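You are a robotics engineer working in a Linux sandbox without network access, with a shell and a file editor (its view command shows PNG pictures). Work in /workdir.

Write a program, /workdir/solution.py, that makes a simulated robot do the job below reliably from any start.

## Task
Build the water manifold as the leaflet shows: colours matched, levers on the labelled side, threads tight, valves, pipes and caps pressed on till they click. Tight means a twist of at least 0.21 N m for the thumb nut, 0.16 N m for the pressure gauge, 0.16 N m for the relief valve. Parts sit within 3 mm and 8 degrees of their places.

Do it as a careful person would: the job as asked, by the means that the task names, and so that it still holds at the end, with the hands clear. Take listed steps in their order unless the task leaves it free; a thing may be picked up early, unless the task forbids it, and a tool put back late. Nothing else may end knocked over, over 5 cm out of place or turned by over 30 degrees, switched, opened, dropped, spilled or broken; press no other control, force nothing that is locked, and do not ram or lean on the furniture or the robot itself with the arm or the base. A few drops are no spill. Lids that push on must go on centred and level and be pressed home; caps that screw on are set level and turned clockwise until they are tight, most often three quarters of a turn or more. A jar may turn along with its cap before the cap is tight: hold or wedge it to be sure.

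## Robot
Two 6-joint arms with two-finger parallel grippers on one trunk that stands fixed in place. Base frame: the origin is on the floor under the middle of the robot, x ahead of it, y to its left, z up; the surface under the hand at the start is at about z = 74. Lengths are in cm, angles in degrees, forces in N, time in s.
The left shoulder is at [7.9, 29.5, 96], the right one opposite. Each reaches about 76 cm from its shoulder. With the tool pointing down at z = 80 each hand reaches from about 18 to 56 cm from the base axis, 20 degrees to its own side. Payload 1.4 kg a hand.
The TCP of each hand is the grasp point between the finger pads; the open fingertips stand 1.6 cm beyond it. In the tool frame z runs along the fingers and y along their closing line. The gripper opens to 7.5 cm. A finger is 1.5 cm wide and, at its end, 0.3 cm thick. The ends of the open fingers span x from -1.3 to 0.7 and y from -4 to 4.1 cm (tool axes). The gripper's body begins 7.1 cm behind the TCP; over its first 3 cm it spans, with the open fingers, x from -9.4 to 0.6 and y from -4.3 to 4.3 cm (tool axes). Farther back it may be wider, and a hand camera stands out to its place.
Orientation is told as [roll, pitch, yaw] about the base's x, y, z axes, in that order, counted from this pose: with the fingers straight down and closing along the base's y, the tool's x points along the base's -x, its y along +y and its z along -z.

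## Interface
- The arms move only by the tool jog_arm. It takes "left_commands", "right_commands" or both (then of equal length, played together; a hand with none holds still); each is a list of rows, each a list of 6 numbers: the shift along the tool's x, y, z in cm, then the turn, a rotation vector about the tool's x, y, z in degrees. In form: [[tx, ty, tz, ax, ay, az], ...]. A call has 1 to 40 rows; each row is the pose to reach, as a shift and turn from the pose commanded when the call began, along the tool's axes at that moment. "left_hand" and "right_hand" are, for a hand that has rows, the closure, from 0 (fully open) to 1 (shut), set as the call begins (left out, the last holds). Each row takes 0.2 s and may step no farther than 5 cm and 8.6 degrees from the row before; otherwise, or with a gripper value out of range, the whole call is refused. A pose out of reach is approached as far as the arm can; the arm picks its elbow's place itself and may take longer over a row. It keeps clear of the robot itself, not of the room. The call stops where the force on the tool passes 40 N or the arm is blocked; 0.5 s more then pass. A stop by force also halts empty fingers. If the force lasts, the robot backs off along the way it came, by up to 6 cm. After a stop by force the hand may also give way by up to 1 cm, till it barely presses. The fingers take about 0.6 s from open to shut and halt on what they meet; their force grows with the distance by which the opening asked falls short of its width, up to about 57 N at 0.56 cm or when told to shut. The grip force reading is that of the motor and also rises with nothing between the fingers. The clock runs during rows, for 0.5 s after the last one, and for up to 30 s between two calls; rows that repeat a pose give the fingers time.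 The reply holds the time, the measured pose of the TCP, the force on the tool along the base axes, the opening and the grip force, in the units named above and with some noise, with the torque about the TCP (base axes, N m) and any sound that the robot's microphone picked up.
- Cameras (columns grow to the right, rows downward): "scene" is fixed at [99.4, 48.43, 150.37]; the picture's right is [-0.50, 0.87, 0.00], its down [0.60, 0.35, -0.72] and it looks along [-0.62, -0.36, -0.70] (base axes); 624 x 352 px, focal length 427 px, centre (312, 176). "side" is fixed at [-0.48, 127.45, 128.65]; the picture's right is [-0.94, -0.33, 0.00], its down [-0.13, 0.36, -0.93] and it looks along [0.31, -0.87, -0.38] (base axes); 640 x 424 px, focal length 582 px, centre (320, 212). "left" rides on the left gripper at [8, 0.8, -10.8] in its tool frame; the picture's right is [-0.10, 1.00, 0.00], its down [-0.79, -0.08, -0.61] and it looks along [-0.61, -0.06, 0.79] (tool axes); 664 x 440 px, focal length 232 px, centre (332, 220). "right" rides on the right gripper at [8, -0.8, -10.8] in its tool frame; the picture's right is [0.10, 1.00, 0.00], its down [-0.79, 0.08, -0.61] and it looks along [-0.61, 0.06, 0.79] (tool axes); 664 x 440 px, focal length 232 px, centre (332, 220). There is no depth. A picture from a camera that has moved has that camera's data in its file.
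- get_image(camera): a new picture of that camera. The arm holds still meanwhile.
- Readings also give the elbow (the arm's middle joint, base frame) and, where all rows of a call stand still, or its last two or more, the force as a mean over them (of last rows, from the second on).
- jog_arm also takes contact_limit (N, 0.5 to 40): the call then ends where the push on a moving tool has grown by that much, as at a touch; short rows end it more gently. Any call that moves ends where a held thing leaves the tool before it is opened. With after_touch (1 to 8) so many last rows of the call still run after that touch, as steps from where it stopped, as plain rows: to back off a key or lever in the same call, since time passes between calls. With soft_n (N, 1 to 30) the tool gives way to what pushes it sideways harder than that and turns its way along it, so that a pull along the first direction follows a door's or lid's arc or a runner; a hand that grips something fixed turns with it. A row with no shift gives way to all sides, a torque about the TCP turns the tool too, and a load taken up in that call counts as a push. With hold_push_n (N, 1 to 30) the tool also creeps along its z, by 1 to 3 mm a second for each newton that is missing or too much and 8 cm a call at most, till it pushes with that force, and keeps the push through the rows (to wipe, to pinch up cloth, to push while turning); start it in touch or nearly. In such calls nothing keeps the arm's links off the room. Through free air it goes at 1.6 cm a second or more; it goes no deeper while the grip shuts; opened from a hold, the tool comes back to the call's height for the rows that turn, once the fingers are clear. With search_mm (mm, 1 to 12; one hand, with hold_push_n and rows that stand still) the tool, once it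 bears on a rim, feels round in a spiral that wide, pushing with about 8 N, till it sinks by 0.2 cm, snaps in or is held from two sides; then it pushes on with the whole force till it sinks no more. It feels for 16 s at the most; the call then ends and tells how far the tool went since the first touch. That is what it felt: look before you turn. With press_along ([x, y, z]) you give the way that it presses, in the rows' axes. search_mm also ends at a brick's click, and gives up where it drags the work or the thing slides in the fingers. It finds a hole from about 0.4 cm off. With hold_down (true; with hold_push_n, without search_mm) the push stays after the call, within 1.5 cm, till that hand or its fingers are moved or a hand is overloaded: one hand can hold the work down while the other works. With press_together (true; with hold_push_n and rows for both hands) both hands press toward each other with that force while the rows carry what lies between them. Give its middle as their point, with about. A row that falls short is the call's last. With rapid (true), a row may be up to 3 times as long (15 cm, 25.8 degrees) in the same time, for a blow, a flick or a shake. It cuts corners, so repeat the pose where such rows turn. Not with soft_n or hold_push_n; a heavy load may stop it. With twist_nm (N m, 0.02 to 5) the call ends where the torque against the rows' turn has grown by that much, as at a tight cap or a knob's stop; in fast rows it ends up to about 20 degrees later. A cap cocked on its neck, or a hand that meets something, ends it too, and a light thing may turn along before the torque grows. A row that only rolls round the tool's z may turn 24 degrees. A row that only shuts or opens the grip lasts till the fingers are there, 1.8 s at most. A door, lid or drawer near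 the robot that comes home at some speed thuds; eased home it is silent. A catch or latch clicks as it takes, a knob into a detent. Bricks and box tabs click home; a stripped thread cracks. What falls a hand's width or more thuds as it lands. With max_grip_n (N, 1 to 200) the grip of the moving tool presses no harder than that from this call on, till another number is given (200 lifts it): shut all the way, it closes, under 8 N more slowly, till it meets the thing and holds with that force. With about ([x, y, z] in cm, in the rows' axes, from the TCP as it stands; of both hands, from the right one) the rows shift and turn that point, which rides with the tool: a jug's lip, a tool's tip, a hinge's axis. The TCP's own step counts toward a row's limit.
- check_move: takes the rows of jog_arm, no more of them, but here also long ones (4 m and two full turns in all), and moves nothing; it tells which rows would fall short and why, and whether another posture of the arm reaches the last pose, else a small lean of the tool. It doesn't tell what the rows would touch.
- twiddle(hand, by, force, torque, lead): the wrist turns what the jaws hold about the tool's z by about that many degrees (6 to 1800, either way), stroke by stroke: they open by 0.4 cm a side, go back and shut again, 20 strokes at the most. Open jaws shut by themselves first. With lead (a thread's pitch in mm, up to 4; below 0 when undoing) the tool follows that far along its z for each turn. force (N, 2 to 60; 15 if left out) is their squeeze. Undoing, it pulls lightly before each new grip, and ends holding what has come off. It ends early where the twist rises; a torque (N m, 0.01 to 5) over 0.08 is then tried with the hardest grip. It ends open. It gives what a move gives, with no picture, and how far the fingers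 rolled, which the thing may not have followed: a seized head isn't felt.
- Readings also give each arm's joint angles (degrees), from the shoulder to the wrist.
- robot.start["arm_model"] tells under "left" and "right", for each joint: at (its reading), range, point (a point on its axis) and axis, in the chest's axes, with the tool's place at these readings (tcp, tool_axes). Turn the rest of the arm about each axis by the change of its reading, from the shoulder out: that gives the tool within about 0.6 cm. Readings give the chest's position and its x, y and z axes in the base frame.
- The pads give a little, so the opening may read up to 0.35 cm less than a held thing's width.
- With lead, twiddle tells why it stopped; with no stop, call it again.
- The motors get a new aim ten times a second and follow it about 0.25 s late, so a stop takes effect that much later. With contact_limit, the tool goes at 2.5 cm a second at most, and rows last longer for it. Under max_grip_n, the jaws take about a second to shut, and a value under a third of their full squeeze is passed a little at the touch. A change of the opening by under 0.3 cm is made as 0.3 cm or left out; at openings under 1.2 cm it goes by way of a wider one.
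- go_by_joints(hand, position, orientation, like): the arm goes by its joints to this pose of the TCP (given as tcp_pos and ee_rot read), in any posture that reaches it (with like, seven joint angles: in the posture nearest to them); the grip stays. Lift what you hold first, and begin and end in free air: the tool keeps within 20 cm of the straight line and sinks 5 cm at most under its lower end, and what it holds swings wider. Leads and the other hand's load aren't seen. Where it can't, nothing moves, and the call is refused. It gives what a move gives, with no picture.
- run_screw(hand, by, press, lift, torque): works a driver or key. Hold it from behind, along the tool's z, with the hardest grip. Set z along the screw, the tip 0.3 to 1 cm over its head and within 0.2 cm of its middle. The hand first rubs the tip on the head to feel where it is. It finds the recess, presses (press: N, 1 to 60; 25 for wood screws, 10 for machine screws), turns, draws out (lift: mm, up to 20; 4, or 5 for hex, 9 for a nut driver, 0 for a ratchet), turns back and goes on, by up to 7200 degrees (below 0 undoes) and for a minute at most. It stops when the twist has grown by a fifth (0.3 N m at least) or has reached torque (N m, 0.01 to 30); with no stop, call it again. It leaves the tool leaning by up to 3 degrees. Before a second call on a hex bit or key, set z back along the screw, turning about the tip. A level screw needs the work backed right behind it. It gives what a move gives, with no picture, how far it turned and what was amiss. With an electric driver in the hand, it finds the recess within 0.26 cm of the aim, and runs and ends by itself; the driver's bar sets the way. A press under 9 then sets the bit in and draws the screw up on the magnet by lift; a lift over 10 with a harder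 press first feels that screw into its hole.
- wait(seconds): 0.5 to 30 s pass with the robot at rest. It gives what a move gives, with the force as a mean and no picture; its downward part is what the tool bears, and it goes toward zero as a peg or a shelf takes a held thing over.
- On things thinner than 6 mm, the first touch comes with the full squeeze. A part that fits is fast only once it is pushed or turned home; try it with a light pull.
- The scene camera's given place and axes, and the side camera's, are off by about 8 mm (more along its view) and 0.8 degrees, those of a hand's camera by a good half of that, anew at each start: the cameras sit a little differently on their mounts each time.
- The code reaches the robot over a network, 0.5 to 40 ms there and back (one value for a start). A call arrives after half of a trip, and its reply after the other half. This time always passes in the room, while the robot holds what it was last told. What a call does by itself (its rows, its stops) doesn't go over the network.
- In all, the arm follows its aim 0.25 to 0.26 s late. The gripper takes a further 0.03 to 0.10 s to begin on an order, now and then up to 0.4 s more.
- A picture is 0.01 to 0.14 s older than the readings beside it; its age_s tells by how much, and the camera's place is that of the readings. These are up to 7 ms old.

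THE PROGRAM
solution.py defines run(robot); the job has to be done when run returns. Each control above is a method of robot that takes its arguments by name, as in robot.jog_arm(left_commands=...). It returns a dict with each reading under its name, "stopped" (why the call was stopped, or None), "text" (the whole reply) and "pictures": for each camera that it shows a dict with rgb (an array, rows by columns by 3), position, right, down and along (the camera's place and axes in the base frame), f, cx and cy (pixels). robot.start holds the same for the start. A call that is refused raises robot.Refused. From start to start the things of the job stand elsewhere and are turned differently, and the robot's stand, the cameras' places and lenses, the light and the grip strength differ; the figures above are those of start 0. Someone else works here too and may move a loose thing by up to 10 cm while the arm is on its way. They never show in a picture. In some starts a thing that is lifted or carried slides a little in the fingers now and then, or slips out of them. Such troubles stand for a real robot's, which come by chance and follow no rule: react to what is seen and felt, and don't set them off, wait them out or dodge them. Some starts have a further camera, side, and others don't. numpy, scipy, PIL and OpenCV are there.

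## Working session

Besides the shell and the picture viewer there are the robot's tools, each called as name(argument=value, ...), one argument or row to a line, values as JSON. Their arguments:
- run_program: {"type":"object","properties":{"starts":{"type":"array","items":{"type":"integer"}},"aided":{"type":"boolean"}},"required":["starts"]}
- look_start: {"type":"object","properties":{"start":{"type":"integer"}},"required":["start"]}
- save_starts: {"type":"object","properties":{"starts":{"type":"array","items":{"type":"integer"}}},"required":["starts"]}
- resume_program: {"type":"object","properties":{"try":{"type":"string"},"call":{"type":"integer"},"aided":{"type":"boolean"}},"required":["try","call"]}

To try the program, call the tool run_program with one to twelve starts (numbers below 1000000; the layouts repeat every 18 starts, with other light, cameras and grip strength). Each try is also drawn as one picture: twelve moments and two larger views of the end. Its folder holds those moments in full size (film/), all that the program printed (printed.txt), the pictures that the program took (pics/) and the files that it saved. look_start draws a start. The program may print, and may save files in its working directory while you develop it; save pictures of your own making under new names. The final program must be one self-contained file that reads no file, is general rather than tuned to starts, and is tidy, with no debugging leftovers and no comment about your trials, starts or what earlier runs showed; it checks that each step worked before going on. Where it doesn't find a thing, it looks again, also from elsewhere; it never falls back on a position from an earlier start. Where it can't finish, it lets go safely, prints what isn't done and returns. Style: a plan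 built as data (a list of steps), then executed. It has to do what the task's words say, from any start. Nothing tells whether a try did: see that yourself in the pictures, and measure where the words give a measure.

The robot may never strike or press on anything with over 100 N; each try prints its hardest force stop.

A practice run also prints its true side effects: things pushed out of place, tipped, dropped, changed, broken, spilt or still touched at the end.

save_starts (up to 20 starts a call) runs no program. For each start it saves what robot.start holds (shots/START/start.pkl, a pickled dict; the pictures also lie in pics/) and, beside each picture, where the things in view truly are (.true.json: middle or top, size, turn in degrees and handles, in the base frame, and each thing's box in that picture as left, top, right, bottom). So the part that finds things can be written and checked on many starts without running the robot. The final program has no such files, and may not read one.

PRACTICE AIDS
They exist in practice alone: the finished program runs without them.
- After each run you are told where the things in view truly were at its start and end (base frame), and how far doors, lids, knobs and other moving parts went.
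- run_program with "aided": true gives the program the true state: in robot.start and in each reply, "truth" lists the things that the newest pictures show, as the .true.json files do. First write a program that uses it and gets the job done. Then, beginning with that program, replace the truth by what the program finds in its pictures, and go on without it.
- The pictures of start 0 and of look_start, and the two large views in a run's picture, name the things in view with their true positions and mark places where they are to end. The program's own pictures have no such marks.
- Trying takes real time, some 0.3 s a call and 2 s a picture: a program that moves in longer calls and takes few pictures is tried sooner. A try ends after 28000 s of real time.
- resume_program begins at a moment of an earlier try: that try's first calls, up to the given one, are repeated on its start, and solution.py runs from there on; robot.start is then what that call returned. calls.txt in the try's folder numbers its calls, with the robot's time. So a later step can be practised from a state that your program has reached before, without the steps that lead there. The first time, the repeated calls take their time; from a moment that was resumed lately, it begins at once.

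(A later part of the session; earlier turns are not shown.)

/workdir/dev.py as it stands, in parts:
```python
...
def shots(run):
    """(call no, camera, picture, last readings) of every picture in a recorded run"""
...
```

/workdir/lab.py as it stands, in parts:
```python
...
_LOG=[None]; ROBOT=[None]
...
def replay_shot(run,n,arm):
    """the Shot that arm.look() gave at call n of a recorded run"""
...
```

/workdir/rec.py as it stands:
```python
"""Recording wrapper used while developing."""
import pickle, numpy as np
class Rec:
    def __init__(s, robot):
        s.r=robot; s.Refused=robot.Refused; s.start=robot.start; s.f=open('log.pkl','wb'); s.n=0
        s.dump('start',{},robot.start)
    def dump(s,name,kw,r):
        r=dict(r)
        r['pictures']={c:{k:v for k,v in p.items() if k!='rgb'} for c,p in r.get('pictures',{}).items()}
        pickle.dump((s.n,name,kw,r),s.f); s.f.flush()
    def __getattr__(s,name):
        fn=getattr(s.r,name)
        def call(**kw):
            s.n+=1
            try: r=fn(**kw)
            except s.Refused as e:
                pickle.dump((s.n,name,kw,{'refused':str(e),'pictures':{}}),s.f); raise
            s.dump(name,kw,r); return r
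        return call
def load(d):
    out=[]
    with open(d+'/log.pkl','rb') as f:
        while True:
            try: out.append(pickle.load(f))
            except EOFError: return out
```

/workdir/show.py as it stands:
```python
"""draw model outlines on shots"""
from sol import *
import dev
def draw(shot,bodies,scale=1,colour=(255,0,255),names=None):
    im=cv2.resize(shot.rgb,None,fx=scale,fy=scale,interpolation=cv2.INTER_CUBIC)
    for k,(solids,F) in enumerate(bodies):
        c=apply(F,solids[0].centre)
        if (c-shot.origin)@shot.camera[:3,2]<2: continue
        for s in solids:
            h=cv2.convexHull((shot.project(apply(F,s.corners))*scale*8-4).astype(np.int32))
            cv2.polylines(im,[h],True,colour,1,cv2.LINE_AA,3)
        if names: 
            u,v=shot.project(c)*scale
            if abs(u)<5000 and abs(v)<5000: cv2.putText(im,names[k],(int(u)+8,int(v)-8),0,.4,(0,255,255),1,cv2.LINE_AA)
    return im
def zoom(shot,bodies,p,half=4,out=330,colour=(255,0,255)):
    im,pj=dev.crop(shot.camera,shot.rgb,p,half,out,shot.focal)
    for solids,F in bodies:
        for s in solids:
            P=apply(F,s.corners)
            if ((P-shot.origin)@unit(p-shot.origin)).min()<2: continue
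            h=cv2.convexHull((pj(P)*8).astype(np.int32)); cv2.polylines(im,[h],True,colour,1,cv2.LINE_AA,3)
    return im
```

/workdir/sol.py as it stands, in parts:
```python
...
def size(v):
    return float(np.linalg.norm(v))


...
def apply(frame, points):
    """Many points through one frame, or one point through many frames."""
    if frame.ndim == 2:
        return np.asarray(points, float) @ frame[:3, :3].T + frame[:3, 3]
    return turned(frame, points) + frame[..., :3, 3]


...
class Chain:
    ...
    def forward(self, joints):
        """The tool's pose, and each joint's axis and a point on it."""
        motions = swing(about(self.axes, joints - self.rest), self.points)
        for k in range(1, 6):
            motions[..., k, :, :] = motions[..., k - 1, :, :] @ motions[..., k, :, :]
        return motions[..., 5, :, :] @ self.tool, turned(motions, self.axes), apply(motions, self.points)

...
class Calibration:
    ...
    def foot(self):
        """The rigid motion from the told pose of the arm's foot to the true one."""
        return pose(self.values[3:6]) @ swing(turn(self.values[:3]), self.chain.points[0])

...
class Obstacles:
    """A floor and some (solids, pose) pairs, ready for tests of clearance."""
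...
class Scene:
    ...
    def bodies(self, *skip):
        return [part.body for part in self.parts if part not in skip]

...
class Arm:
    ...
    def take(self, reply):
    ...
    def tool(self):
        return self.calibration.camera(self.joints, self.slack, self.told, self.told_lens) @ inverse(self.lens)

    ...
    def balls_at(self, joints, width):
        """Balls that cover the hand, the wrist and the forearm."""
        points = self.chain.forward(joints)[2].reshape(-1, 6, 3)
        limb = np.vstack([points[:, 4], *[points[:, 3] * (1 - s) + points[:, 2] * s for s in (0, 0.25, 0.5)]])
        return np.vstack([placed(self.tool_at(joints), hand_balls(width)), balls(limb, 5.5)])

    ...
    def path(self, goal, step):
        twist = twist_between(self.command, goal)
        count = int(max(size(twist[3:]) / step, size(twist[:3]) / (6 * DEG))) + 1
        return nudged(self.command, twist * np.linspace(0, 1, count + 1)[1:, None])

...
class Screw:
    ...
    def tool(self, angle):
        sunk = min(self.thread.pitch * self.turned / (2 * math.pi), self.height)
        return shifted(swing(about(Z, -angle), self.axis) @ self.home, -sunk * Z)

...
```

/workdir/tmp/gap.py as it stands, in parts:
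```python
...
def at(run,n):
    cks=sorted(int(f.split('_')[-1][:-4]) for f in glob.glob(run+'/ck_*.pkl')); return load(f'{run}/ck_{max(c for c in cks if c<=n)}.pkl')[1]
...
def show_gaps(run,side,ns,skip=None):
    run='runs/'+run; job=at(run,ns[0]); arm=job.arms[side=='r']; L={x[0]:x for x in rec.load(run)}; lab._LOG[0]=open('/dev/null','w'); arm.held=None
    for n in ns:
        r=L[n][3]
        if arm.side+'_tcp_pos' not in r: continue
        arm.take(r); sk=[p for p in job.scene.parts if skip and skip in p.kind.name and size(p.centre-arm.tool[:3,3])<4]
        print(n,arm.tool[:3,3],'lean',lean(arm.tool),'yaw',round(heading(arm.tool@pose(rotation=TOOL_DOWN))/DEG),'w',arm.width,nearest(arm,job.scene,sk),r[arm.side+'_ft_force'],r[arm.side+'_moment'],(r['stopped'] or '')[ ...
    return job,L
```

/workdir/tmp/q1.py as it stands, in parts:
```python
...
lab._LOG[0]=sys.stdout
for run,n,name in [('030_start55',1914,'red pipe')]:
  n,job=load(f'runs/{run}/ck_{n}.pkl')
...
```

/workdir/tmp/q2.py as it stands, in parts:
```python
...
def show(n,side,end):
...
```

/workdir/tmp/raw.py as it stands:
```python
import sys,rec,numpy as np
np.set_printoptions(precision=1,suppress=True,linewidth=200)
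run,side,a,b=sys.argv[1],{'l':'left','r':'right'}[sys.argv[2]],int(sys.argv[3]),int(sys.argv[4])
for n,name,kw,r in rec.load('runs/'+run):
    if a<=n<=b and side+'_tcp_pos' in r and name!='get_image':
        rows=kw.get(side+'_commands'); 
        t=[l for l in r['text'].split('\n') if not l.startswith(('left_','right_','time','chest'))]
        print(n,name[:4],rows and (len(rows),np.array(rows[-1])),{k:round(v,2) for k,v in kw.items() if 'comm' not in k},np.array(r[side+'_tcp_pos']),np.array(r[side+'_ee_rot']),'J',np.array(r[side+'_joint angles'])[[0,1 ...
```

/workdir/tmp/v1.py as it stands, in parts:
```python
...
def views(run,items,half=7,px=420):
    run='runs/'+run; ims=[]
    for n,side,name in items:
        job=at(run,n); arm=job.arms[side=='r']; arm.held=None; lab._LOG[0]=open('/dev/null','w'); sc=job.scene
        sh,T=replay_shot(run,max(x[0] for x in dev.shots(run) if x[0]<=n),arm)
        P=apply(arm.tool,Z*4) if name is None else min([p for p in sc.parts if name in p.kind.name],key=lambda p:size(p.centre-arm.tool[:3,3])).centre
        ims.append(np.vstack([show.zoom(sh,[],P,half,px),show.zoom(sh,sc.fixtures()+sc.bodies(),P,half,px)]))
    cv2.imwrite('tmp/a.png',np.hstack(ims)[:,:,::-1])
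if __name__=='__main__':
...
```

View /workdir/tmp/b.png

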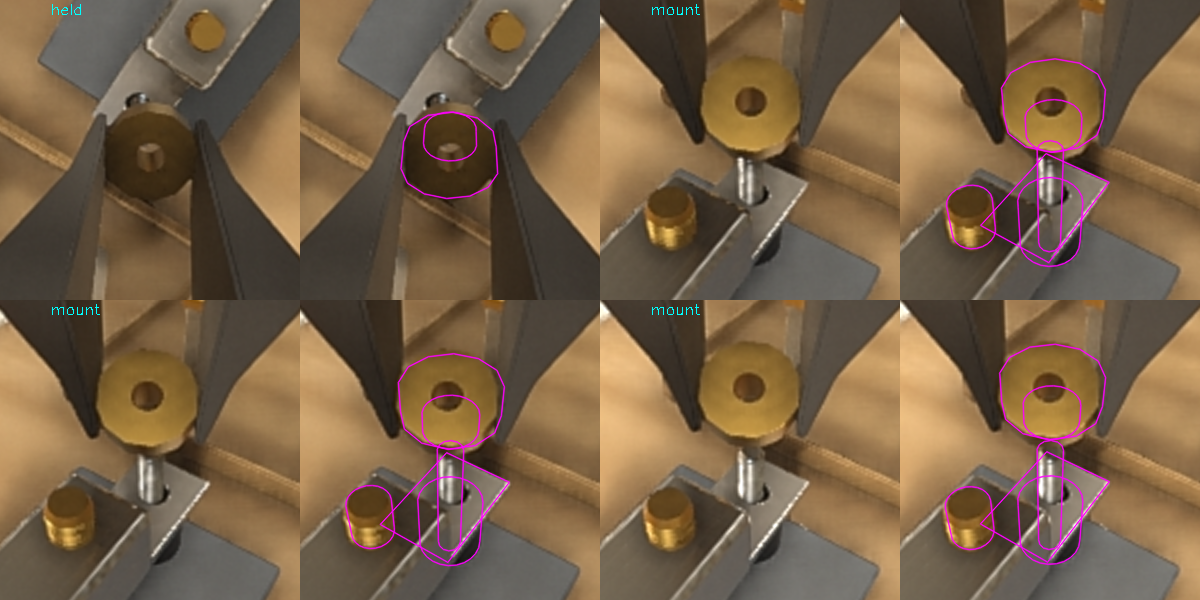

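```bash
cd /workdir && cat > tmp/st6.py <<'E'
import glob,re,sys,collections,numpy as np
for run in sorted(sum([glob.glob(f'runs/{r}_start*') for r in sys.argv[1:]],[])):
    L=open(run+'/dbg.txt').read().split('\n'); what=''
    for i,l in enumerate(L):
        if ' carry ' in l: what=' '.join(l.split()[2:4])+' '+re.search(r'w[\d.]+ \S+',l)[0]
        g=re.search(r'held (\d+) (\S+) \[(.*?)\] \| other (\d+) \[(.*?)\]',l)
        if not g: continue
        a,b=np.array(g[3].split(),float),np.array(g[5].split(),float); acc=int(g[4])>1.3*int(g[1])+5
        v=b if acc else a
        if abs(v[1])>6 or np.abs(v[3:]).max()>.45:
            T=next((re.search(r'T\(.*\)',x) for x in L[i:i+14] if ' step ' in x),None)
            print(run[5:8],run[-2:],l.split()[0],what,'OTHER' if acc else 'same',g[1],g[2],g[4],v[[1,3,5]],T and T[0])
E
./py tmp/st6.py 028 030 | cut -c1-150
```

```text
028 48 [1163] red lever w5.0 2>2 same 108 0.81 112 [-9.8  -0.    0.01] T(-3.2 31.1 0.1 t90 y-48)
028 48 [1648] red pipe w1.8 38>-50 OTHER 53 0.37 103 [16.38  0.8  -1.27] T(0.0 2.5 11.8 t1 y12)
030 52 [1194] red pipe w1.8 33>-55 OTHER 71 0.58 122 [1.56 0.7  0.28] T(-0.2 2.4 11.7 t1 y137)
030 55 [907] relief valve w2.75 -44>40 OTHER 0 0.0 7 [-15.04  -0.68  -0.53] None
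030 55 [910] relief valve w2.75 -44>40 OTHER 0 0.0 22 [-14.56  -1.02  -0.85] None
030 55 [1450] red pipe w1.8 -48>40 OTHER 25 0.78 39 [6.08 0.43 0.54] T(-0.2 2.0 11.2 t7 y61)
030 55 [1620] red pipe w1.8 -43>45 OTHER 12 0.27 21 [9.86 0.84 0.2 ] T(0.6 1.7 11.5 t10 y-148)
030 55 [1623] red pipe w1.8 -43>45 OTHER 8 0.19 24 [10.69  0.41  0.89] T(0.6 1.7 11.5 t10 y-148)
030 55 [1697] red pipe w1.8 -43>45 OTHER 19 0.4 40 [-17.2   -1.67  -0.86] T(0.3 1.9 12.6 t2 y-147)
030 56 [286] thumb nut w2.72 10>10 OTHER 20 0.47 33 [25.73  0.25 -0.15] T(0.2 15.0 5.6 t26 y5)
030 58 [436] thumb nut w2.72 5>-39 OTHER 6 0.12 26 [-24.81  -0.34   0.73] T(-3.6 9.0 1.7 t6 y107)
030 58 [439] thumb nut w2.72 5>-39 OTHER 0 0.0 19 [-25.36  -0.26   0.64] T(-3.6 9.0 1.7 t6 y107)
030 58 [553] thumb nut w2.72 0>0 OTHER 20 0.48 42 [-15.31  -0.58   0.51] T(-7.9 2.8 0.5 t31 y141)
030 58 [851] test cap w2.66 -5>-5 OTHER 0 0.0 33 [41.29 -0.13 -0.32] T(-8.4 -5.2 0.7 t174 y-50)
030 59 [1666] green pipe w1.8 28>-60 OTHER 59 0.43 84 [12.09  0.45 -1.23] None
030 61 [1425] blue pipe w1.8 -45>-45 OTHER 85 0.64 122 [ 8.91  0.55 -0.56] T(0.0 6.8 12.0 t3 y-16)
030 63 [1217] red lever w3.42 -5>-5 OTHER 33 0.27 94 [-0.83  0.48  1.65] T(-0.7 2.0 7.8 t2 y-91)
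030 65 [171] thumb nut w2.72 -26>20 OTHER 15 0.34 28 [36.79  0.59  0.19] None
030 69 [523] thumb nut w2.72 15>15 OTHER 19 0.43 35 [29.82  0.46 -0.2 ] T(0.2 -15.2 5.6 t29 y-143)
030 69 [719] thumb nut w2.72 15>15 OTHER 14 0.28 24 [25.35  0.33  0.26] T(-17.3 -6.0 1.1 t6 y51)
```

```bash
cd /workdir && for a in "59 1060 1140" "69 1405 1465" "53 1345 1362" "55 856 864" "63 815 825" "56 905 918" "59 770 803"; do set -- $a; echo "== $1"; W=150 ./lg 030_start$1 $2 $3 "checkpoint\|step\|sink\|held\|rivals\|survey"; done
```

```text
== 59
[1060] press 20 [-0.18 -0.13 -0.24 0.06 -0.01 0.37] trim [-0.07 0.27 -0.06] F[2. -2. 20.] [-0.11 0.15 -0.03] None T(-0.7 2.2 6.2 t1 y-90)
[1061] press 23 [-0.1 0.06 -0.14 0.1 0.09 0. ] trim [-0.09 0.29 -0.02] F[0. -1. 21.] [0.01 0.06 0.01] None heard: snap T(-0.6 2.2 5.9 t0 y-90)
[1062] press 25 [-0.11 0.08 -0.14 0.06 0.05 -0.02] trim [-0.14 0.22 -0.04] F[0. -1. 25.] [0.01 -0.02 0.03] None T(-0.6 2.2 5.9 t0 y-90)
[1063] press 14 [-0.22 0.07 -0.14 0.09 0.04 -0.01] trim [-0.18 0.14 -0.06] F[3. -2. 14.] [0.08 0.16 0.05] None T(-0.6 2.2 5.9 t0 y-90)
[1064] press 6 [-0.34 0.07 -0.25 -0. -0.1 -0.02] trim [-0.16 0.09 -0.07] F[2. 0. 6.] [0. 0.02 -0.03] None T(-0.6 2.2 5.9 t0 y-90)
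[1065] press 0 [-0.4 0.17 -0.05 0.03 0.01 -0.01] trim [-0.08 0.04 -0.03] F[4. -2. 0.] [0.08 0.06 -0.02] None T(-0.6 2.2 5.9 t0 y-90)
[1070] inspect [73, 68, 36] 110 [-0.39 -0.79 0.37 -0.01 -0.03 0.09] mount 378 650 T(-0.6 2.2 5.9 t0 y-90)
[1070] carry white lever valve [46.83 41.65 75.23] 0.0 l w3.49 -40>50 stop[24. 20.]u
[1073] track white lever valve 0.43 0.56 83 [-0.01 -0.01 -0.92 -0.13 -0.09 -0.11]
[1078] track white lever valve 0.1 0.32 84 [-0.04 0.03 2.55 0.48 0.17 -0.18]
[1078] track white lever valve 0.07 0.48 137 [-0.02 -0.01 -0.15 -0.09 -0.01 0.07]
[1078] track white lever valve 0.01 0.48 65 [-0. -0. -0.3 0.01 0.03 0.06]
[1078] track white lever valve -0.01 0.46 62 [-0.03 0.02 -0.28 0.05 0.05 0.06]
[1078] TROUBLE valve 3 the white lever valve is not where it was 
[1103] found white lever valve [46.96 41.75 75.1 ] -0.0 0.78 0.73
[1103] carry white lever valve [46.96 41.75 75.1 ] -0.0 l w3.49 -40>50 stop[24. 20.]u
[1106] track white lever valve 0.46 0.53 79 [-0.02 -0.02 -0.49 -0.36 -0.19 0.1 ]
[1117] track white lever valve 0.02 0.45 126 [-0.01 -0. 0.86 0.12 0.06 -0.04]
[1117] track white lever valve -0.01 0.5 141 [-0.04 0.03 -0.11 -0.02 -0. 0.02]
[1117] track white lever valve 0.04 0.29 37 [-0.02 0.02 2.97 0.22 0.11 -0.06]
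[1117] track white lever valve 0.0 0.44 59 [0.01 -0.02 -0.09 0.03 0.02 0.01]
[1117] TROUBLE valve 3 the white lever valve is not where it was 
[1128] found white lever valve [46.82 41.74 75.15] 0.0 0.7 0.7
[1128] carry white lever valve [46.82 41.74 75.15] 0.0 l w3.49 -40>50 stop[24. 20.]u
[1131] track white lever valve 0.44 0.47 63 [-0.01 -0.03 1.08 0.04 -0.07 -0.08]
[1136] track white lever valve 0.01 0.47 137 [-0. -0.03 -1.17 -0.31 -0.09 0.13]
[1136] track white lever valve 0.01 0.48 138 [0.01 -0.03 -1.17 -0.28 -0.08 0.12]
[1136] track white lever valve -0.04 0.44 61 [-0.01 -0.03 -0.99 -0.21 -0.04 0.11]
[1136] track white lever valve -0.04 0.44 62 [-0.02 -0.03 -1.05 -0.19 -0.03 0.1 ]
[1136] TROUBLE valve 3 the white lever valve is not where it was 
== 69
[1409] inspect [119, 76, 70] 142 [0.39 -0.5 -0.26 -0.03 0.04 0.08] mount 492 732 T(-0.5 2.1 5.9 t0 y-90)
[1409] carry white lever valve [59.81 32.66 75.56] -0.0 l w3.49 -45>45 stop[30. 8.]u
[1412] track white lever valve 0.22 0.74 92 [-0.03 -0.04 0.74 -0.11 -0.08 -0.08]
[1419] track white lever valve -0.01 0.6 145 [-0.03 -0.11 0.27 0.06 0. -0.03]
[1419] track white lever valve -0.03 0.6 145 [-0.03 -0.12 0.26 0.06 0. -0.03]
[1419] track white lever valve -0.06 0.49 57 [-0.04 -0.02 -0.35 0.27 -0.06 -0.07]
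[1419] track white lever valve 0.06 0.43 50 [0.03 -0. -0.04 0.08 -0.03 -0.07]
[1419] TROUBLE valve 3 the white lever valve is not where it was 
[1430] found white lever valve [59.92 32.48 75.26] 0.0 0.79 0.82
[1430] carry white lever valve [59.92 32.48 75.26] 0.0 l w3.49 -45>45 stop[30. 8.]u
[1433] track white lever valve 0.11 0.63 77 [-0. -0.09 -0.14 -0.25 0.13 0.26]
[1440] track white lever valve -0.01 0.49 116 [-0.01 -0.02 0.34 -0.05 0.01 0.03]
[1440] track white lever valve -0.01 0.5 119 [-0.01 -0.04 0.19 -0.01 0. 0.01]
[1440] track white lever valve 0.09 0.46 54 [0.02 0.02 -0.15 -0.01 -0.07 -0.06]
[1440] track white lever valve 0.11 0.46 54 [0.01 0. -0.11 0.02 -0.07 -0.08]
[1440] TROUBLE valve 3 the white lever valve is not where it was 
[1451] found white lever valve [59.91 32.54 75.27] 0.0 0.8 0.83
[1451] carry white lever valve [59.91 32.54 75.27] 0.0 l w3.49 -45>45 stop[30. 8.]u
[1454] track white lever valve 0.11 0.68 82 [0.01 -0.09 -0.54 -0.2 0.02 0.2 ]
[1460] track white lever valve 0.06 0.48 113 [-0.01 -0.03 0.72 0.02 0. 0.02]
[1460] track white lever valve 0.06 0.47 112 [-0.02 -0.02 0.7 0.02 0. 0.02]
[1460] track white lever valve 0.04 0.47 54 [-0.01 -0. -0.22 0.1 -0.1 -0.05]
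[1460] track white lever valve 0.06 0.49 56 [0. 0.01 -0.1 0.03 -0.09 -0.04]
[1460] TROUBLE valve 3 the white lever valve is not where it was 
== 53
[1345] press 16 [-0.4 -0.75 -0.01 0.12 -0.04 0.64] trim [-0.08 0.3 0.04] F[-1. -0. 15.] [0.03 -0.15 -0.03] None T(-0.6 -2.1 6.3 t1 y-89)
[1346] press 18 [-0.27 -0.73 0.41 0.15 -0.06 0.58] trim [-0.02 0.4 0.14] F[2. 2. 19.] [0.05 -0.13 -0.02] None T(-0.6 -2.1 6.2 t1 y-89)
[1347] press 20 [-0.39 -0.48 0.29 0.2 -0.07 0.22] trim [-0.04 0.48 0.01] F[1. 2. 18.] [-0.03 0.02 -0.06] None heard: snap T(-0.6 -2.1 5.9 t0 y-89)
[1348] press 22 [-0.44 -0.42 0.28 0.11 -0.17 0.1 ] trim [0.01 0.42 -0.04] F[2. 2. 22.] [-0.04 -0.02 -0.06] None T(-0.6 -2.1 5.9 t0 y-89)
[1349] press 12 [-0.28 -0.49 0.33 0.08 0.01 0.12] trim [0.08 0.33 -0.08] F[-0. 0. 12.] [-0.05 -0.13 0. ] None T(-0.6 -2.1 5.9 t0 y-89)
[1350] press 5 [-0.26 -0.44 0.46 -0.02 0.09 0.09] trim [0.05 0.3 -0.13] F[6. 5. 6.] [-0.13 0.17 0.03] None T(-0.6 -2.1 5.9 t0 y-89)
[1351] press 0 [-0.27 -0.23 0.37 -0.03 -0. -0.01] trim [0.02 0.24 -0.25] F[-5. -3. -1.] [0. -0.01 0.03] None T(-0.6 -2.1 5.9 t0 y-89)
[1356] inspect [93, 97, 54] 117 [-0.48 -0.15 0.2 -0.01 -0.02 0.03] mount 453 656 T(-0.6 -2.1 5.9 t0 y-89)
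[1356] carry green lever valve [36.56 36.84 75.69] 0.0 l w3.49 -45>45 stop[29. 9.]u
[1360] track green lever valve 0.32 0.27 36 [0.01 -0. 5.59 -1.45 -1.33 -0.09]
[1360] track green lever valve -0.86 0.0 0 [-0. -0. -2.57 -0.05 -0.11 0. ]
[1360] TROUBLE valve 4 the green lever valve is not where it was 
== 55
[856] carry relief valve [26.43 1.63 75.34] 0.11 r w2.75 -44>40 stop[28. -16.]u
[859] track relief valve 0.81 0.66 70 [0.02 -0. -0.14 -0.01 -0.61 -0.13]
[863] track relief valve 0.03 0.49 98 [0.02 -0.01 0.02 0. -0.02 0.02]
[863] track relief valve 0.01 0.52 105 [0.04 -0.01 -0.05 0.01 -0.01 0.01]
[863] track relief valve 0.15 0.53 47 [-0.02 0. -0.94 0.22 0.59 -0.16]
[863] track relief valve 0.13 0.48 43 [-0.03 0.01 -1.4 0.24 0.41 -0.07]
[863] TROUBLE relief valve the relief valve is not where it was 
== 63
[815] carry relief valve [23.19 3.39 75.34] 0.11 l w2.75 -39>45 stop[25. 9.]u
[818] track relief valve 0.59 0.81 109 [-0.07 -0.01 1.24 -0.14 0.2 -0.14]
[824] track relief valve -0.23 0.21 55 [0. 0. -0.98 -0.17 0.79 -0.1 ]
[824] track relief valve -0.42 0.45 110 [-0.08 -0.01 -0.05 0.01 -0.02 -0.03]
[824] track relief valve -0.28 0.25 31 [-0.04 -0.01 1.63 -0.2 1.1 -0.11]
[824] track relief valve -0.38 0.21 22 [-0.01 -0. -0.58 0.11 -0.23 -0.03]
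[824] TROUBLE relief valve the relief valve is not where it was 
== 56
[905] carry blue lever valve [34.7 16.58 75.17] 0.0 l w3.49 35>-55 stop[30. -8.]u
[908] track blue lever valve 0.86 0.83 115 [0.01 -0.05 1.44 -0.11 -0.07 0.08]
[911] track blue lever valve 0.91 0.77 224 [0. -0.08 -0.21 0.01 0.02 0.03]
[917] down [-0.35 0.04 -0.74 0.03 0.06 -1.25] open 5.3 F[-0. 1. 2.]
[917] TROUBLE valve 1 the fingers do not get down to the blue lever valve 
== 59
[772] track blue lever valve 0.7 0.66 218 [-0.02 -0.11 -0.07 0.02 -0.01 -0.01]
[781] down [-0.24 1.87 -0.22 -0.29 -0.19 -0.52] open 6.1 F[2. 1. 0.]
[781] TROUBLE valve 1 the fingers do not get down to the blue lever valve 
[783] carry blue lever valve [40.29 44.27 75.66] 0.0 l w3.49 10>10 stop[21. 16.]
[786] track blue lever valve 0.85 0.82 126 [0.05 -0.03 0.31 0.24 0.23 -0.05]
[794] track blue lever valve 0.87 0.83 275 [0.1 -0.07 -0.1 0.01 -0.01 0.01]
[802] down [-1.37 0.39 -0.37 0.01 -0.2 -0.68] open 6.1 F[5. 0. -2.]
[802] TROUBLE valve 1 the fingers do not get down to the blue lever valve 
```

```bash
cd /workdir && ./py - <<'E'
import sys; sys.path.insert(0,'tmp')
from gap import *
import show,cv2,dev
ims=[]
for run,n,side,name in [('030_start59',1078,'l','white lever'),('030_start69',1419,'l','white lever'),('030_start55',863,'r','relief'),('030_start63',824,'l','relief')]:
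    run='runs/'+run
    job=at(run,n-1); arm=job.arms[side=='r']; arm.held=None; lab._LOG[0]=open('/dev/null','w'); sc=job.scene
    sh,T=replay_shot(run,max(x[0] for x in dev.shots(run) if x[0]<=n),arm)
    p=min([p for p in sc.parts if name in p.kind.name],key=lambda p:size(p.centre-arm.tool[:3,3]))
    P=p.centre
    if size(P-arm.tool[:3,3])>8: P=apply(arm.tool,Z*3)
    ims.append(np.vstack([show.zoom(sh,[],P,5,300),show.zoom(sh,[p.body],P,5,300)]))
cv2.imwrite('tmp/a.png',np.hstack(ims)[:,:,::-1])
E
./py tmp/raw.py 030_start56 l 911 917 | cut -c1-260; ./py tmp/raw.py 030_start59 l 772 781 | cut -c1-260
```

```text
912 jog_ (4, array([-1.3, -0.1,  2. ,  0. , -0. ,  0. ])) {} [34.3 16.1 76.8] [  2.   33.  -78.8] J [ 41.  56.  87.  63. 111. -33.] F [-5.  5.  3.] 5.26 left joints allow a turn about the tool's z of: [80.0, -160.0] the left forearm leant on something, up to 1
913 jog_ (1, array([-0.5, -0.1,  0.6, -0.2, -0.1,  0.3])) {} [34.3 16.  76.7] [  2.   33.  -78.8] J [ 41.  56.  87.  63. 111. -33.] F [-7.  7.  7.] 5.26 left joints allow a turn about the tool's z of: [80.0, -160.0] the left forearm leant on something, up to 1
914 jog_ (1, array([-0.4, -0.1,  0.7, -0.2, -0.1,  0.3])) {} [34.3 15.9 76.6] [  2.   32.9 -79. ] J [ 42.  56.  87.  63. 111. -33.] F [-6.  5.  8.] 5.26 left joints allow a turn about the tool's z of: [80.0, -160.0] the left forearm leant on something, up to 2
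915 jog_ (1, array([-0.4, -0.1,  0.6, -0.1, -0. ,  0.2])) {} [34.3 15.9 76.5] [  2.1  32.7 -78.9] J [ 42.  56.  87.  63. 111. -33.] F [-7.  7. 11.] 5.26 left joints allow a turn about the tool's z of: [80.0, -160.0] the left forearm leant on something, up to 2
916 jog_ (1, array([-0.3, -0.1,  0.6, -0.1,  0.1,  0.2])) {} [34.4 15.8 76.4] [  2.3  32.5 -78.9] J [ 42.  56.  87.  62. 111. -33.] F [-6.  7. 11.] 5.26 left joints allow a turn about the tool's z of: [80.0, -160.0] the left forearm leant on something, up to 3
917 jog_ (4, array([ 1.8,  0.4, -3.5,  0.2, -0.3, -1.2])) {} [34.2 16.  76.9] [  2.1  33.2 -78.5] J [ 41.  56.  86.  64. 111. -33.] F [-0.  1.  2.] 5.26 left joints allow a turn about the tool's z of: [80.0, -150.0] the left forearm leant on something, up to 3
773 jog_ (4, array([ 0.7,  0. ,  2.1, -0. , -0. , -0. ])) {} [41.6 42.4 76.7] [  0.9 -16.4 -32.6] J [-20.  34. 111.  24.  78. -51.] F [0. 0. 4.] 6.1 left joints allow a turn about the tool's z of: [60.0, -180.0]
774 jog_ (1, array([ 0.3, -0.2,  0.3,  0.2,  0.1,  0.1])) {} [41.5 42.4 76.7] [  1.  -16.5 -32.8] J [-20.  34. 111.  24.  78. -51.] F [ 0. -1.  7.] 6.08 left joints allow a turn about the tool's z of: [60.0, -180.0]
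775 jog_ (1, array([ 0.3, -0.2,  0.3,  0.3,  0.1, -0.1])) {} [41.5 42.5 76.6] [  1.2 -16.6 -32.7] J [-20.  34. 112.  23.  78. -51.] F [ 1. -1.  8.] 6.07 left joints allow a turn about the tool's z of: [60.0, -180.0]
776 jog_ (1, array([ 0.3, -0.2,  0.3,  0.3,  0.2, -0.1])) {} [41.5 42.6 76.6] [  1.5 -16.8 -32.9] J [-20.  34. 112.  23.  78. -51.] F [-0. -0. 10.] 6.07 left joints allow a turn about the tool's z of: [60.0, -180.0]
777 jog_ (1, array([ 0.2, -0.2,  0.3,  0.5,  0.3, -0.2])) {} [41.5 42.5 76.6] [  1.5 -16.8 -32.9] J [-20.  34. 112.  22.  78. -51.] F [-2. -1. 11.] 6.07 left joints allow a turn about the tool's z of: [60.0, -180.0]
778 jog_ (1, array([ 0.2, -0.2,  0.3,  0.5,  0.3, -0.1])) {} [41.5 42.6 76.6] [  1.6 -16.9 -32.9] J [-20.  34. 112.  22.  78. -51.] F [-1. -1. 12.] 6.07 left joints allow a turn about the tool's z of: [60.0, -180.0]
779 jog_ (1, array([ 0.2, -0.2,  0.3,  0.5,  0.3, -0.2])) {} [41.4 42.6 76.5] [  1.4 -17.2 -32.9] J [-20.  34. 112.  22.  77. -51.] F [-3. -2. 15.] 6.07 left joints allow a turn about the tool's z of: [60.0, -180.0]
780 jog_ (1, array([ 0.2, -0.2,  0.3,  0.4,  0.4, -0.2])) {} [41.4 42.6 76.5] [  1.4 -17.2 -32.9] J [-20.  34. 112.  22.  77. -51.] F [-5. -2. 14.] 6.07 left joints allow a turn about the tool's z of: [60.0, -180.0]
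781 jog_ (4, array([-1.5,  1.5, -2.5, -3.8, -2.6, -0.1])) {} [41.5 42.7 76.7] [  1.7 -17.7 -32.7] J [-20.  33. 113.  22.  77. -51.] F [2. 1. 0.] 6.1 left joints allow a turn about the tool's z of: [60.0, -180.0]Traceback (most recent call last):
  File "<stdin>", line 9, in <module>
ValueError: min() iterable argument is empty
```

```bash
cd /workdir && ./py - <<'E'
import rec,glob,re,collections
for run in sorted(glob.glob('runs/030_*')+glob.glob('runs/028_*')):
    C=collections.defaultdict(list)
    for n,name,kw,r in rec.load(run):
        if isinstance(r,dict):
            for l in r.get('text','').split('\n'):
                if 'leant' in l or 'touch' in l or 'struck' in l: C[re.sub(r'[\d.]+','N',l)].append((n,max(map(float,re.findall(r'\d+',l)),default=0)))
    for k,v in C.items(): print(run[5:],k[:110],len(v),v[0][0],v[-1][0],max(x[1] for x in v))
E
grep -n "def at" -A12 tmp/gap.py
```

```text
3:def at(run,n):
4-    cks=sorted(int(f.split('_')[-1][:-4]) for f in glob.glob(run+'/ck_*.pkl')); return load(f'{run}/ck_{max(c for c in cks if c<=n)}.pkl')[1]
5-def nearest(arm,sc,skip=(),top=3):
6-    """closest (gap, thing, ball in tool axes)"""
7-    B=hand_balls(arm.width); W=placed(arm.tool,B); out=[]
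8-    things=[('trunk',TRUNK,sc.trunk),('plate',PLATE+STUDS,sc.plate),*[('leaflet',*b) for b in sc.leaflet],*[('tray',TRAY+PEGS[k],f) for k,f in sc.trays.items()],*[(p.kind.name,*p.body) for p in sc.parts if p not in skip]]
9-    for name,solids,F in things:
10-        for i,s in enumerate(solids):
11-            d=s.distance(apply(inverse(F),W[:,:3]))-W[:,3]; k=d.argmin(); out.append((round(float(d[k]),2),f'{name}{i}',B[k,:3].round(1).tolist()))
12-    k=(W[:,2]-W[:,3]).argmin(); out.append((round(float(W[k,2]-W[k,3]-TABLE),2),'table',B[k,:3].round(1).tolist()))
13-    return sorted(out)[:top]
14-def show_gaps(run,side,ns,skip=None):
15-    run='runs/'+run; job=at(run,ns[0]); arm=job.arms[side=='r']; L={x[0]:x for x in rec.load(run)}; lab._LOG[0]=open('/dev/null','w'); arm.held=NoneTraceback (most recent call last):
  File "<stdin>", line 4, in <module>
  File "/workdir/rec.py", line 22, in load
    with open(d+'/log.pkl','rb') as f:
         ~~~~^^^^^^^^^^^^^^^^^^^
NotADirectoryError: [Errno 20] Not a directory: 'runs/028_sol.py/log.pkl'
```

```bash
cd /workdir && cat > tmp/leant.py <<'E'
import rec,glob,re,collections,sys
for run in sorted(sum([glob.glob(f'runs/{r}_start*') for r in sys.argv[1:]],[])):
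    C=collections.defaultdict(list)
    for n,name,kw,r in rec.load(run):
        if isinstance(r,dict):
            for l in r.get('text','').split('\n'):
                if not l.startswith(('left_','right_','time','chest','heard: snap')) and 'allow a turn' not in l and 'twist' not in l and name!='get_image' and l.strip(): C[re.sub(r'-?[\d.]+','N',l)].append((n,max(map(float,re.findall(r'\d+',l)),default=0)))
    for k,v in C.items():
        if len(v)<150: print(run[5:],k[:130],len(v),v[0][0],v[-1][0],max(x[1] for x in v))
E
./py tmp/leant.py 030 | grep -v "thud\|pics/" | head -40
```

```text
030_start52 stopped in row N (left hand): the torque grew by the amount asked; the commanded pose is now the measured one 1 380 380 5.0
030_start52 stopped in row N (right hand): the torque grew by the amount asked; the commanded pose is now the measured one 3 542 746 28.0
030_start53 left hand out of reach, approached as far as the arm can: row N (row N: the arm would meet the robot's body; short by N cm and N d 2 283 289 6.0
030_start53 stopped in row N (left hand): the torque grew by the amount asked; the commanded pose is now the measured one 1 627 627 5.0
030_start53 stopped in row N (right hand): the torque grew by the amount asked; the commanded pose is now the measured one 3 826 1021 21.0
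030_start55 stopped in row N (left hand): the torque grew by the amount asked; the commanded pose is now the measured one 2 446 779 22.0
030_start55 stopped in row N (right hand): the torque grew by the amount asked; the commanded pose is now the measured one 2 680 994 20.0
030_start56 stopped in row N (left hand): the torque grew by the amount asked; the commanded pose is now the measured one 3 552 773 21.0
030_start56 stopped in row N (right hand): the torque grew by the amount asked; the commanded pose is now the measured one 1 859 859 20.0
030_start56 the left forearm leant on something, up to N N 7 912 918 30.0
030_start57 stopped in row N (left hand): the torque grew by the amount asked; the commanded pose is now the measured one 1 370 370 8.0
030_start57 stopped in row N (right hand): the torque grew by the amount asked; the commanded pose is now the measured one 3 553 691 20.0
030_start57 left hand out of reach, approached as far as the arm can: row N (row N: the arm would meet the robot's body; short by N cm and N d 1 1040 1040 7.0
030_start57 left hand out of reach, approached as far as the arm can: row N (row N: joint N at its end (N is at the shoulder); short by N cm a 1 1046 1046 22.0
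030_start59 stopped in row N (left hand): the torque grew by the amount asked; the commanded pose is now the measured one 3 431 610 21.0
030_start59 stopped in row N (right hand): the torque grew by the amount asked; the commanded pose is now the measured one 1 745 745 20.0
030_start61 stopped in row N (left hand): the torque grew by the amount asked; the commanded pose is now the measured one 2 413 704 20.0
030_start61 stopped in row N (right hand): the torque grew by the amount asked; the commanded pose is now the measured one 3 612 781 23.0
030_start63 stopped in row N (left hand): the torque grew by the amount asked; the commanded pose is now the measured one 2 418 435 6.0
030_start63 stopped in row N (right hand): the torque grew by the amount asked; the commanded pose is now the measured one 3 648 1018 20.0
030_start63 stopped in row N (right hand): the held thing left the tool; the commanded pose is now the measured one 1 1365 1365 27.0
030_start63 left hand out of reach, approached as far as the arm can: row N (row N: the arm would meet the robot's body; short by N cm and N d 1 1405 1405 3.0
030_start65 stopped in row N (left hand): the held thing left the tool; the commanded pose is now the measured one 1 136 136 2.0
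030_start65 left hand out of reach, approached as far as the arm can: row N (row N: joint N at its end (N is at the shoulder); short by N cm a 1 176 176 8.0
030_start69 stopped in row N (left hand): the torque grew by the amount asked; the commanded pose is now the measured one 2 427 445 6.0
030_start69 stopped in row N (right hand): the torque grew by the amount asked; the commanded pose is now the measured one 3 918 1131 17.0
```

```bash
cd /workdir && ./py tmp/leant.py 028 026| grep "leant\|blocked\|force" | cut -c1-200; ./py - <<'E'
import sys; sys.path.insert(0,'tmp')
from gap import *
import rec
run='runs/030_start56'
L={x[0]:x for x in rec.load(run)}
job=at(run,912); arm=job.arms[0]; sc=job.scene; lab._LOG[0]=open('/dev/null','w'); arm.held=None
arm.joints=None; arm.take(L[913][3])
pts=arm.chain.forward(arm.joints)[2]
print(pts, arm.tool[:3,3]); print(L[913][3]['left_elbow'])
print('leaflet',[ (apply(b[1],b[0][0].corners).min(0),apply(b[1],b[0][0].corners).max(0)) for b in sc.leaflet], sc.leaflet_seen)
print(sc.plate[:3,3],[(p.kind.name,p.centre) for p in sc.parts if p.mounted])
S=arm.balls_at(arm.joints,5.3)
for name,o in [('leaflet',sc.leaflet),('parts',sc.bodies()),('trunk',[(TRUNK,sc.trunk)])]:
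    print(name,Obstacles(o).gap(S[-4:],20),Obstacles(o).gap(S[-60:-4],20))
print(arm.calibration.foot[:3,3])
for n in (1046,1040):
  print({x[0]:x for x in rec.load('runs/030_start57')}[n][3]['text'][-420:])
E
ls runs/030_start56/film | head -20; grep -n "" runs/030_start56/calls.txt | sed -n 910,914p | cut -c1-200
```

```text
026_start36 stopped in row N (right hand): the arm was blocked; the commanded pose is now the measured one 4 927 1701 2.0
026_start36 stopped in row N (right hand): the arm was blocked (hand on something outside); the commanded pose is now the measured one 1 1009 1009 1.0
028_start48 stopped in row N (left hand): the force on the tool passed its limit at N N (the readings are from after the stop); the commanded  2 510 662 45.0
028_start51 stopped in row N (left hand): the force on the tool passed its limit at N N (the readings are from after the stop); the commanded  1 185 185 45.0
[[  6.    30.    91.91]
 [  7.5   28.67  96.  ]
 [ 23.93  14.19 110.74]
 [ 38.63   1.23  94.85]
 [ 38.85   1.04  86.48]
 [ 35.94   5.31  85.25]] [35.49 15.16 77.22]
[23.89, 14.2, 110.7]
leaflet [(array([ 60.18, -11.7 ,  74.  ]), array([101.23,  33.97, 102.2 ]))] True
[46.26  8.45 74.  ] [('manifold bar', array([46.11,  8.54, 79.15])), ('pressure gauge', array([45.38, 19.76, 82.01])), ('relief valve', array([46.91, -2.68, 82.59])), ('thumb nut', array([45.19, 23.63, 78.22])), ('thumb nut', array([47.36, -6.71, 78.22])), ('spacer sleeve', array([45.22, 23.62, 75.9 ])), ('spacer sleeve', array([47.38, -6.72, 75.9 ]))]
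leaflet 6.975609617350557 5.893079611027773
parts 1.1756096173505597 2.6482470656621757
trunk 6.975609617350557 5.893079611027773
[ 5.09 -3.57 -0.57]
, -42.19, 98.48]
right_ee_rot: [-0.1, 2.0, -18.0]
right_ft_force: [-0.2, -0.1, -1.4]
right_moment: [0.0, 0.0, 0.02]
right_width: 7.5
right_gripper_force: 0.1
right_joint angles: [-28.5, 3.8, 0.0, 99.9, 78.2, 90.5, -10.5]
right_elbow: [9.27, -31.8, 122.27]
left joints allow a turn about the tool's z of: [140.0, -100.0]
chest position: [-0.02, 0.02, 95.97]
chest axes: [[1.0, 0.0, 0.0], [0.0, 1.0, 0.0], [0.0, 0.0, 1.0]]
]
right_ee_rot: [-0.1, 2.0, -18.0]
right_ft_force: [0.0, -0.2, 0.5]
right_moment: [0.03, -0.01, -0.02]
right_width: 7.5
right_gripper_force: 0.0
right_joint angles: [-28.5, 3.8, 0.0, 99.9, 78.2, 90.5, -10.5]
right_elbow: [9.27, -31.8, 122.27]
left joints allow a turn about the tool's z of: [180.0, -60.0]
chest position: [-0.04, 0.03, 95.97]
chest axes: [[1.0, 0.0, 0.0003], [0.0, 1.0, -0.0001], [-0.0003, 0.0001, 1.0]]
00_0s.png
01_53s.png
02_135s.png
03_223s.png
04_346s.png
05_654s.png
06_806s.png
07_1114s.png
08_1374s.png
09_1689s.png
10_2306s.png
11_2550s.png
910:910 1404.5 s wait
911:911 1404.5 s get_image
912:912 1405.9 s jog_arm
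913:913 1406.6 s jog_arm
914:914 1407.3 s jog_arm
```

```bash
cd /workdir && ./py - <<'E'
import rec,glob,numpy as np
np.set_printoptions(precision=1,suppress=True,linewidth=200)
for run in sorted(glob.glob('runs/030_start*')+glob.glob('runs/028_start*')):
    last=None
    for n,name,kw,r in rec.load(run):
        if isinstance(r,dict) and 'out of reach' in r.get('text',''):
            l=[l for l in r['text'].split('\n') if 'out of reach' in l][0]; s='left' if l.startswith('left') else 'right'
            rows=np.array(kw[s+'_commands']); print(run[5:],n,len(rows),rows[-1],l[52:300])
E
```

```text
028_start45 160 5 [-3.3 -0.2  9.  -0.   0.1  0. ]  can: row 1 (row 1: the arm would meet the robot's body; short by 1.0 cm and 0.0 degrees)
028_start45 166 6 [-3.4 -0.   9.8 -0.   0.1 -0. ]  can: row 1 (row 1: the arm would meet the robot's body; short by 0.3 cm and 0.0 degrees)
028_start45 705 5 [-4.9 -0.7  8.1  1.6  0.3 -2.7] m can: row 5 (row 5: the arm would meet the robot's body; short by 1.9 cm and 1.0 degrees)
028_start45 711 5 [-5.2 -0.6  8.2 -0.1  0.   0.1] m can: row 2 (row 2: the arm would meet the robot's body; short by 1.4 cm and 0.0 degrees)
028_start45 717 5 [-5.1 -0.6  8.1  0.3  0.1 -0.6] m can: row 2 (row 2: the arm would meet the robot's body; short by 1.6 cm and 0.0 degrees)
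028_start45 723 5 [-5.1 -0.7  8.2 -0.1  0.   0.2] m can: row 2 (row 2: the arm would meet the robot's body; short by 1.0 cm and 0.0 degrees)
028_start45 729 5 [-5.2 -0.6  8.2 -0.3  0.   0.5] m can: row 2 (row 2: the arm would meet the robot's body; short by 1.5 cm and 0.0 degrees)
028_start45 735 5 [-5.2 -0.6  8.2  0.2  0.1 -0.4] m can: row 2 (row 2: the arm would meet the robot's body; short by 1.2 cm and 0.0 degrees)
028_start45 741 5 [-5.2 -0.6  8.2 -0.1  0.   0.1] m can: row 2 (row 2: the arm would meet the robot's body; short by 1.4 cm and 0.0 degrees)
028_start45 747 5 [-5.2 -0.7  8.2 -0.1  0.   0.1] m can: row 2 (row 2: the arm would meet the robot's body; short by 1.5 cm and 0.0 degrees)
028_start46 164 4 [ 4.   0.   6.3 -0.   0.   0. ]  can: row 2 (row 2: the arm would meet the robot's body; short by 0.4 cm and 0.0 degrees)
028_start46 170 4 [ 4.7 -0.   5.8 -0.  -0.   0. ]  can: row 2 (row 2: the arm would meet the robot's body; short by 1.3 cm and 0.0 degrees)
028_start46 176 4 [ 4.1  0.   6.4 -0.   0.   0. ]  can: row 2 (row 2: the arm would meet the robot's body; short by 0.7 cm and 0.0 degrees)
028_start46 182 4 [-0.1  0.3  7.  -0.   0.  -0. ]  can: row 3 (row 3: the arm would meet the robot's body; short by 1.5 cm and 0.0 degrees)
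028_start46 188 4 [ 0.1 -0.4  7.5  0.1 -0.  -0. ]  can: row 3 (row 3: the arm would meet the robot's body; short by 1.3 cm and 0.0 degrees)
030_start53 283 1 [-0.   0.3  0.1 -0.4 -0.1  0.4]  can: row 1 (row 1: the arm would meet the robot's body; short by 0.3 cm and 1.0 degrees)
030_start53 289 4 [ 3.9  0.2  4.7 -0.  -0.   0. ]  can: row 2 (row 2: the arm would meet the robot's body; short by 0.6 cm and 0.0 degrees)
030_start57 1040 1 [ 1.   0.4  1.1 -0.8  1.3  0.6]  can: row 1 (row 1: the arm would meet the robot's body; short by 0.7 cm and 1.0 degrees)
030_start57 1046 32 [  3.6  54.3 -10.5  -4.6  30.4 -20.4]  can: row 22 (row 22: joint 4 at its end (1 is at the shoulder); short by 2.3 cm and 1.0 degrees)
030_start63 1405 4 [ 1.2 -0.1  2.1  0.  -0.  -0. ]  can: row 1 (row 1: the arm would meet the robot's body; short by 0.3 cm and 0.0 degrees)
030_start65 176 6 [ 2.9  0.  -4.1  0.  -0.   0. ]  can: row 5 (row 5: joint 4 at its end (1 is at the shoulder); short by 0.8 cm and 0.0 degrees)
```

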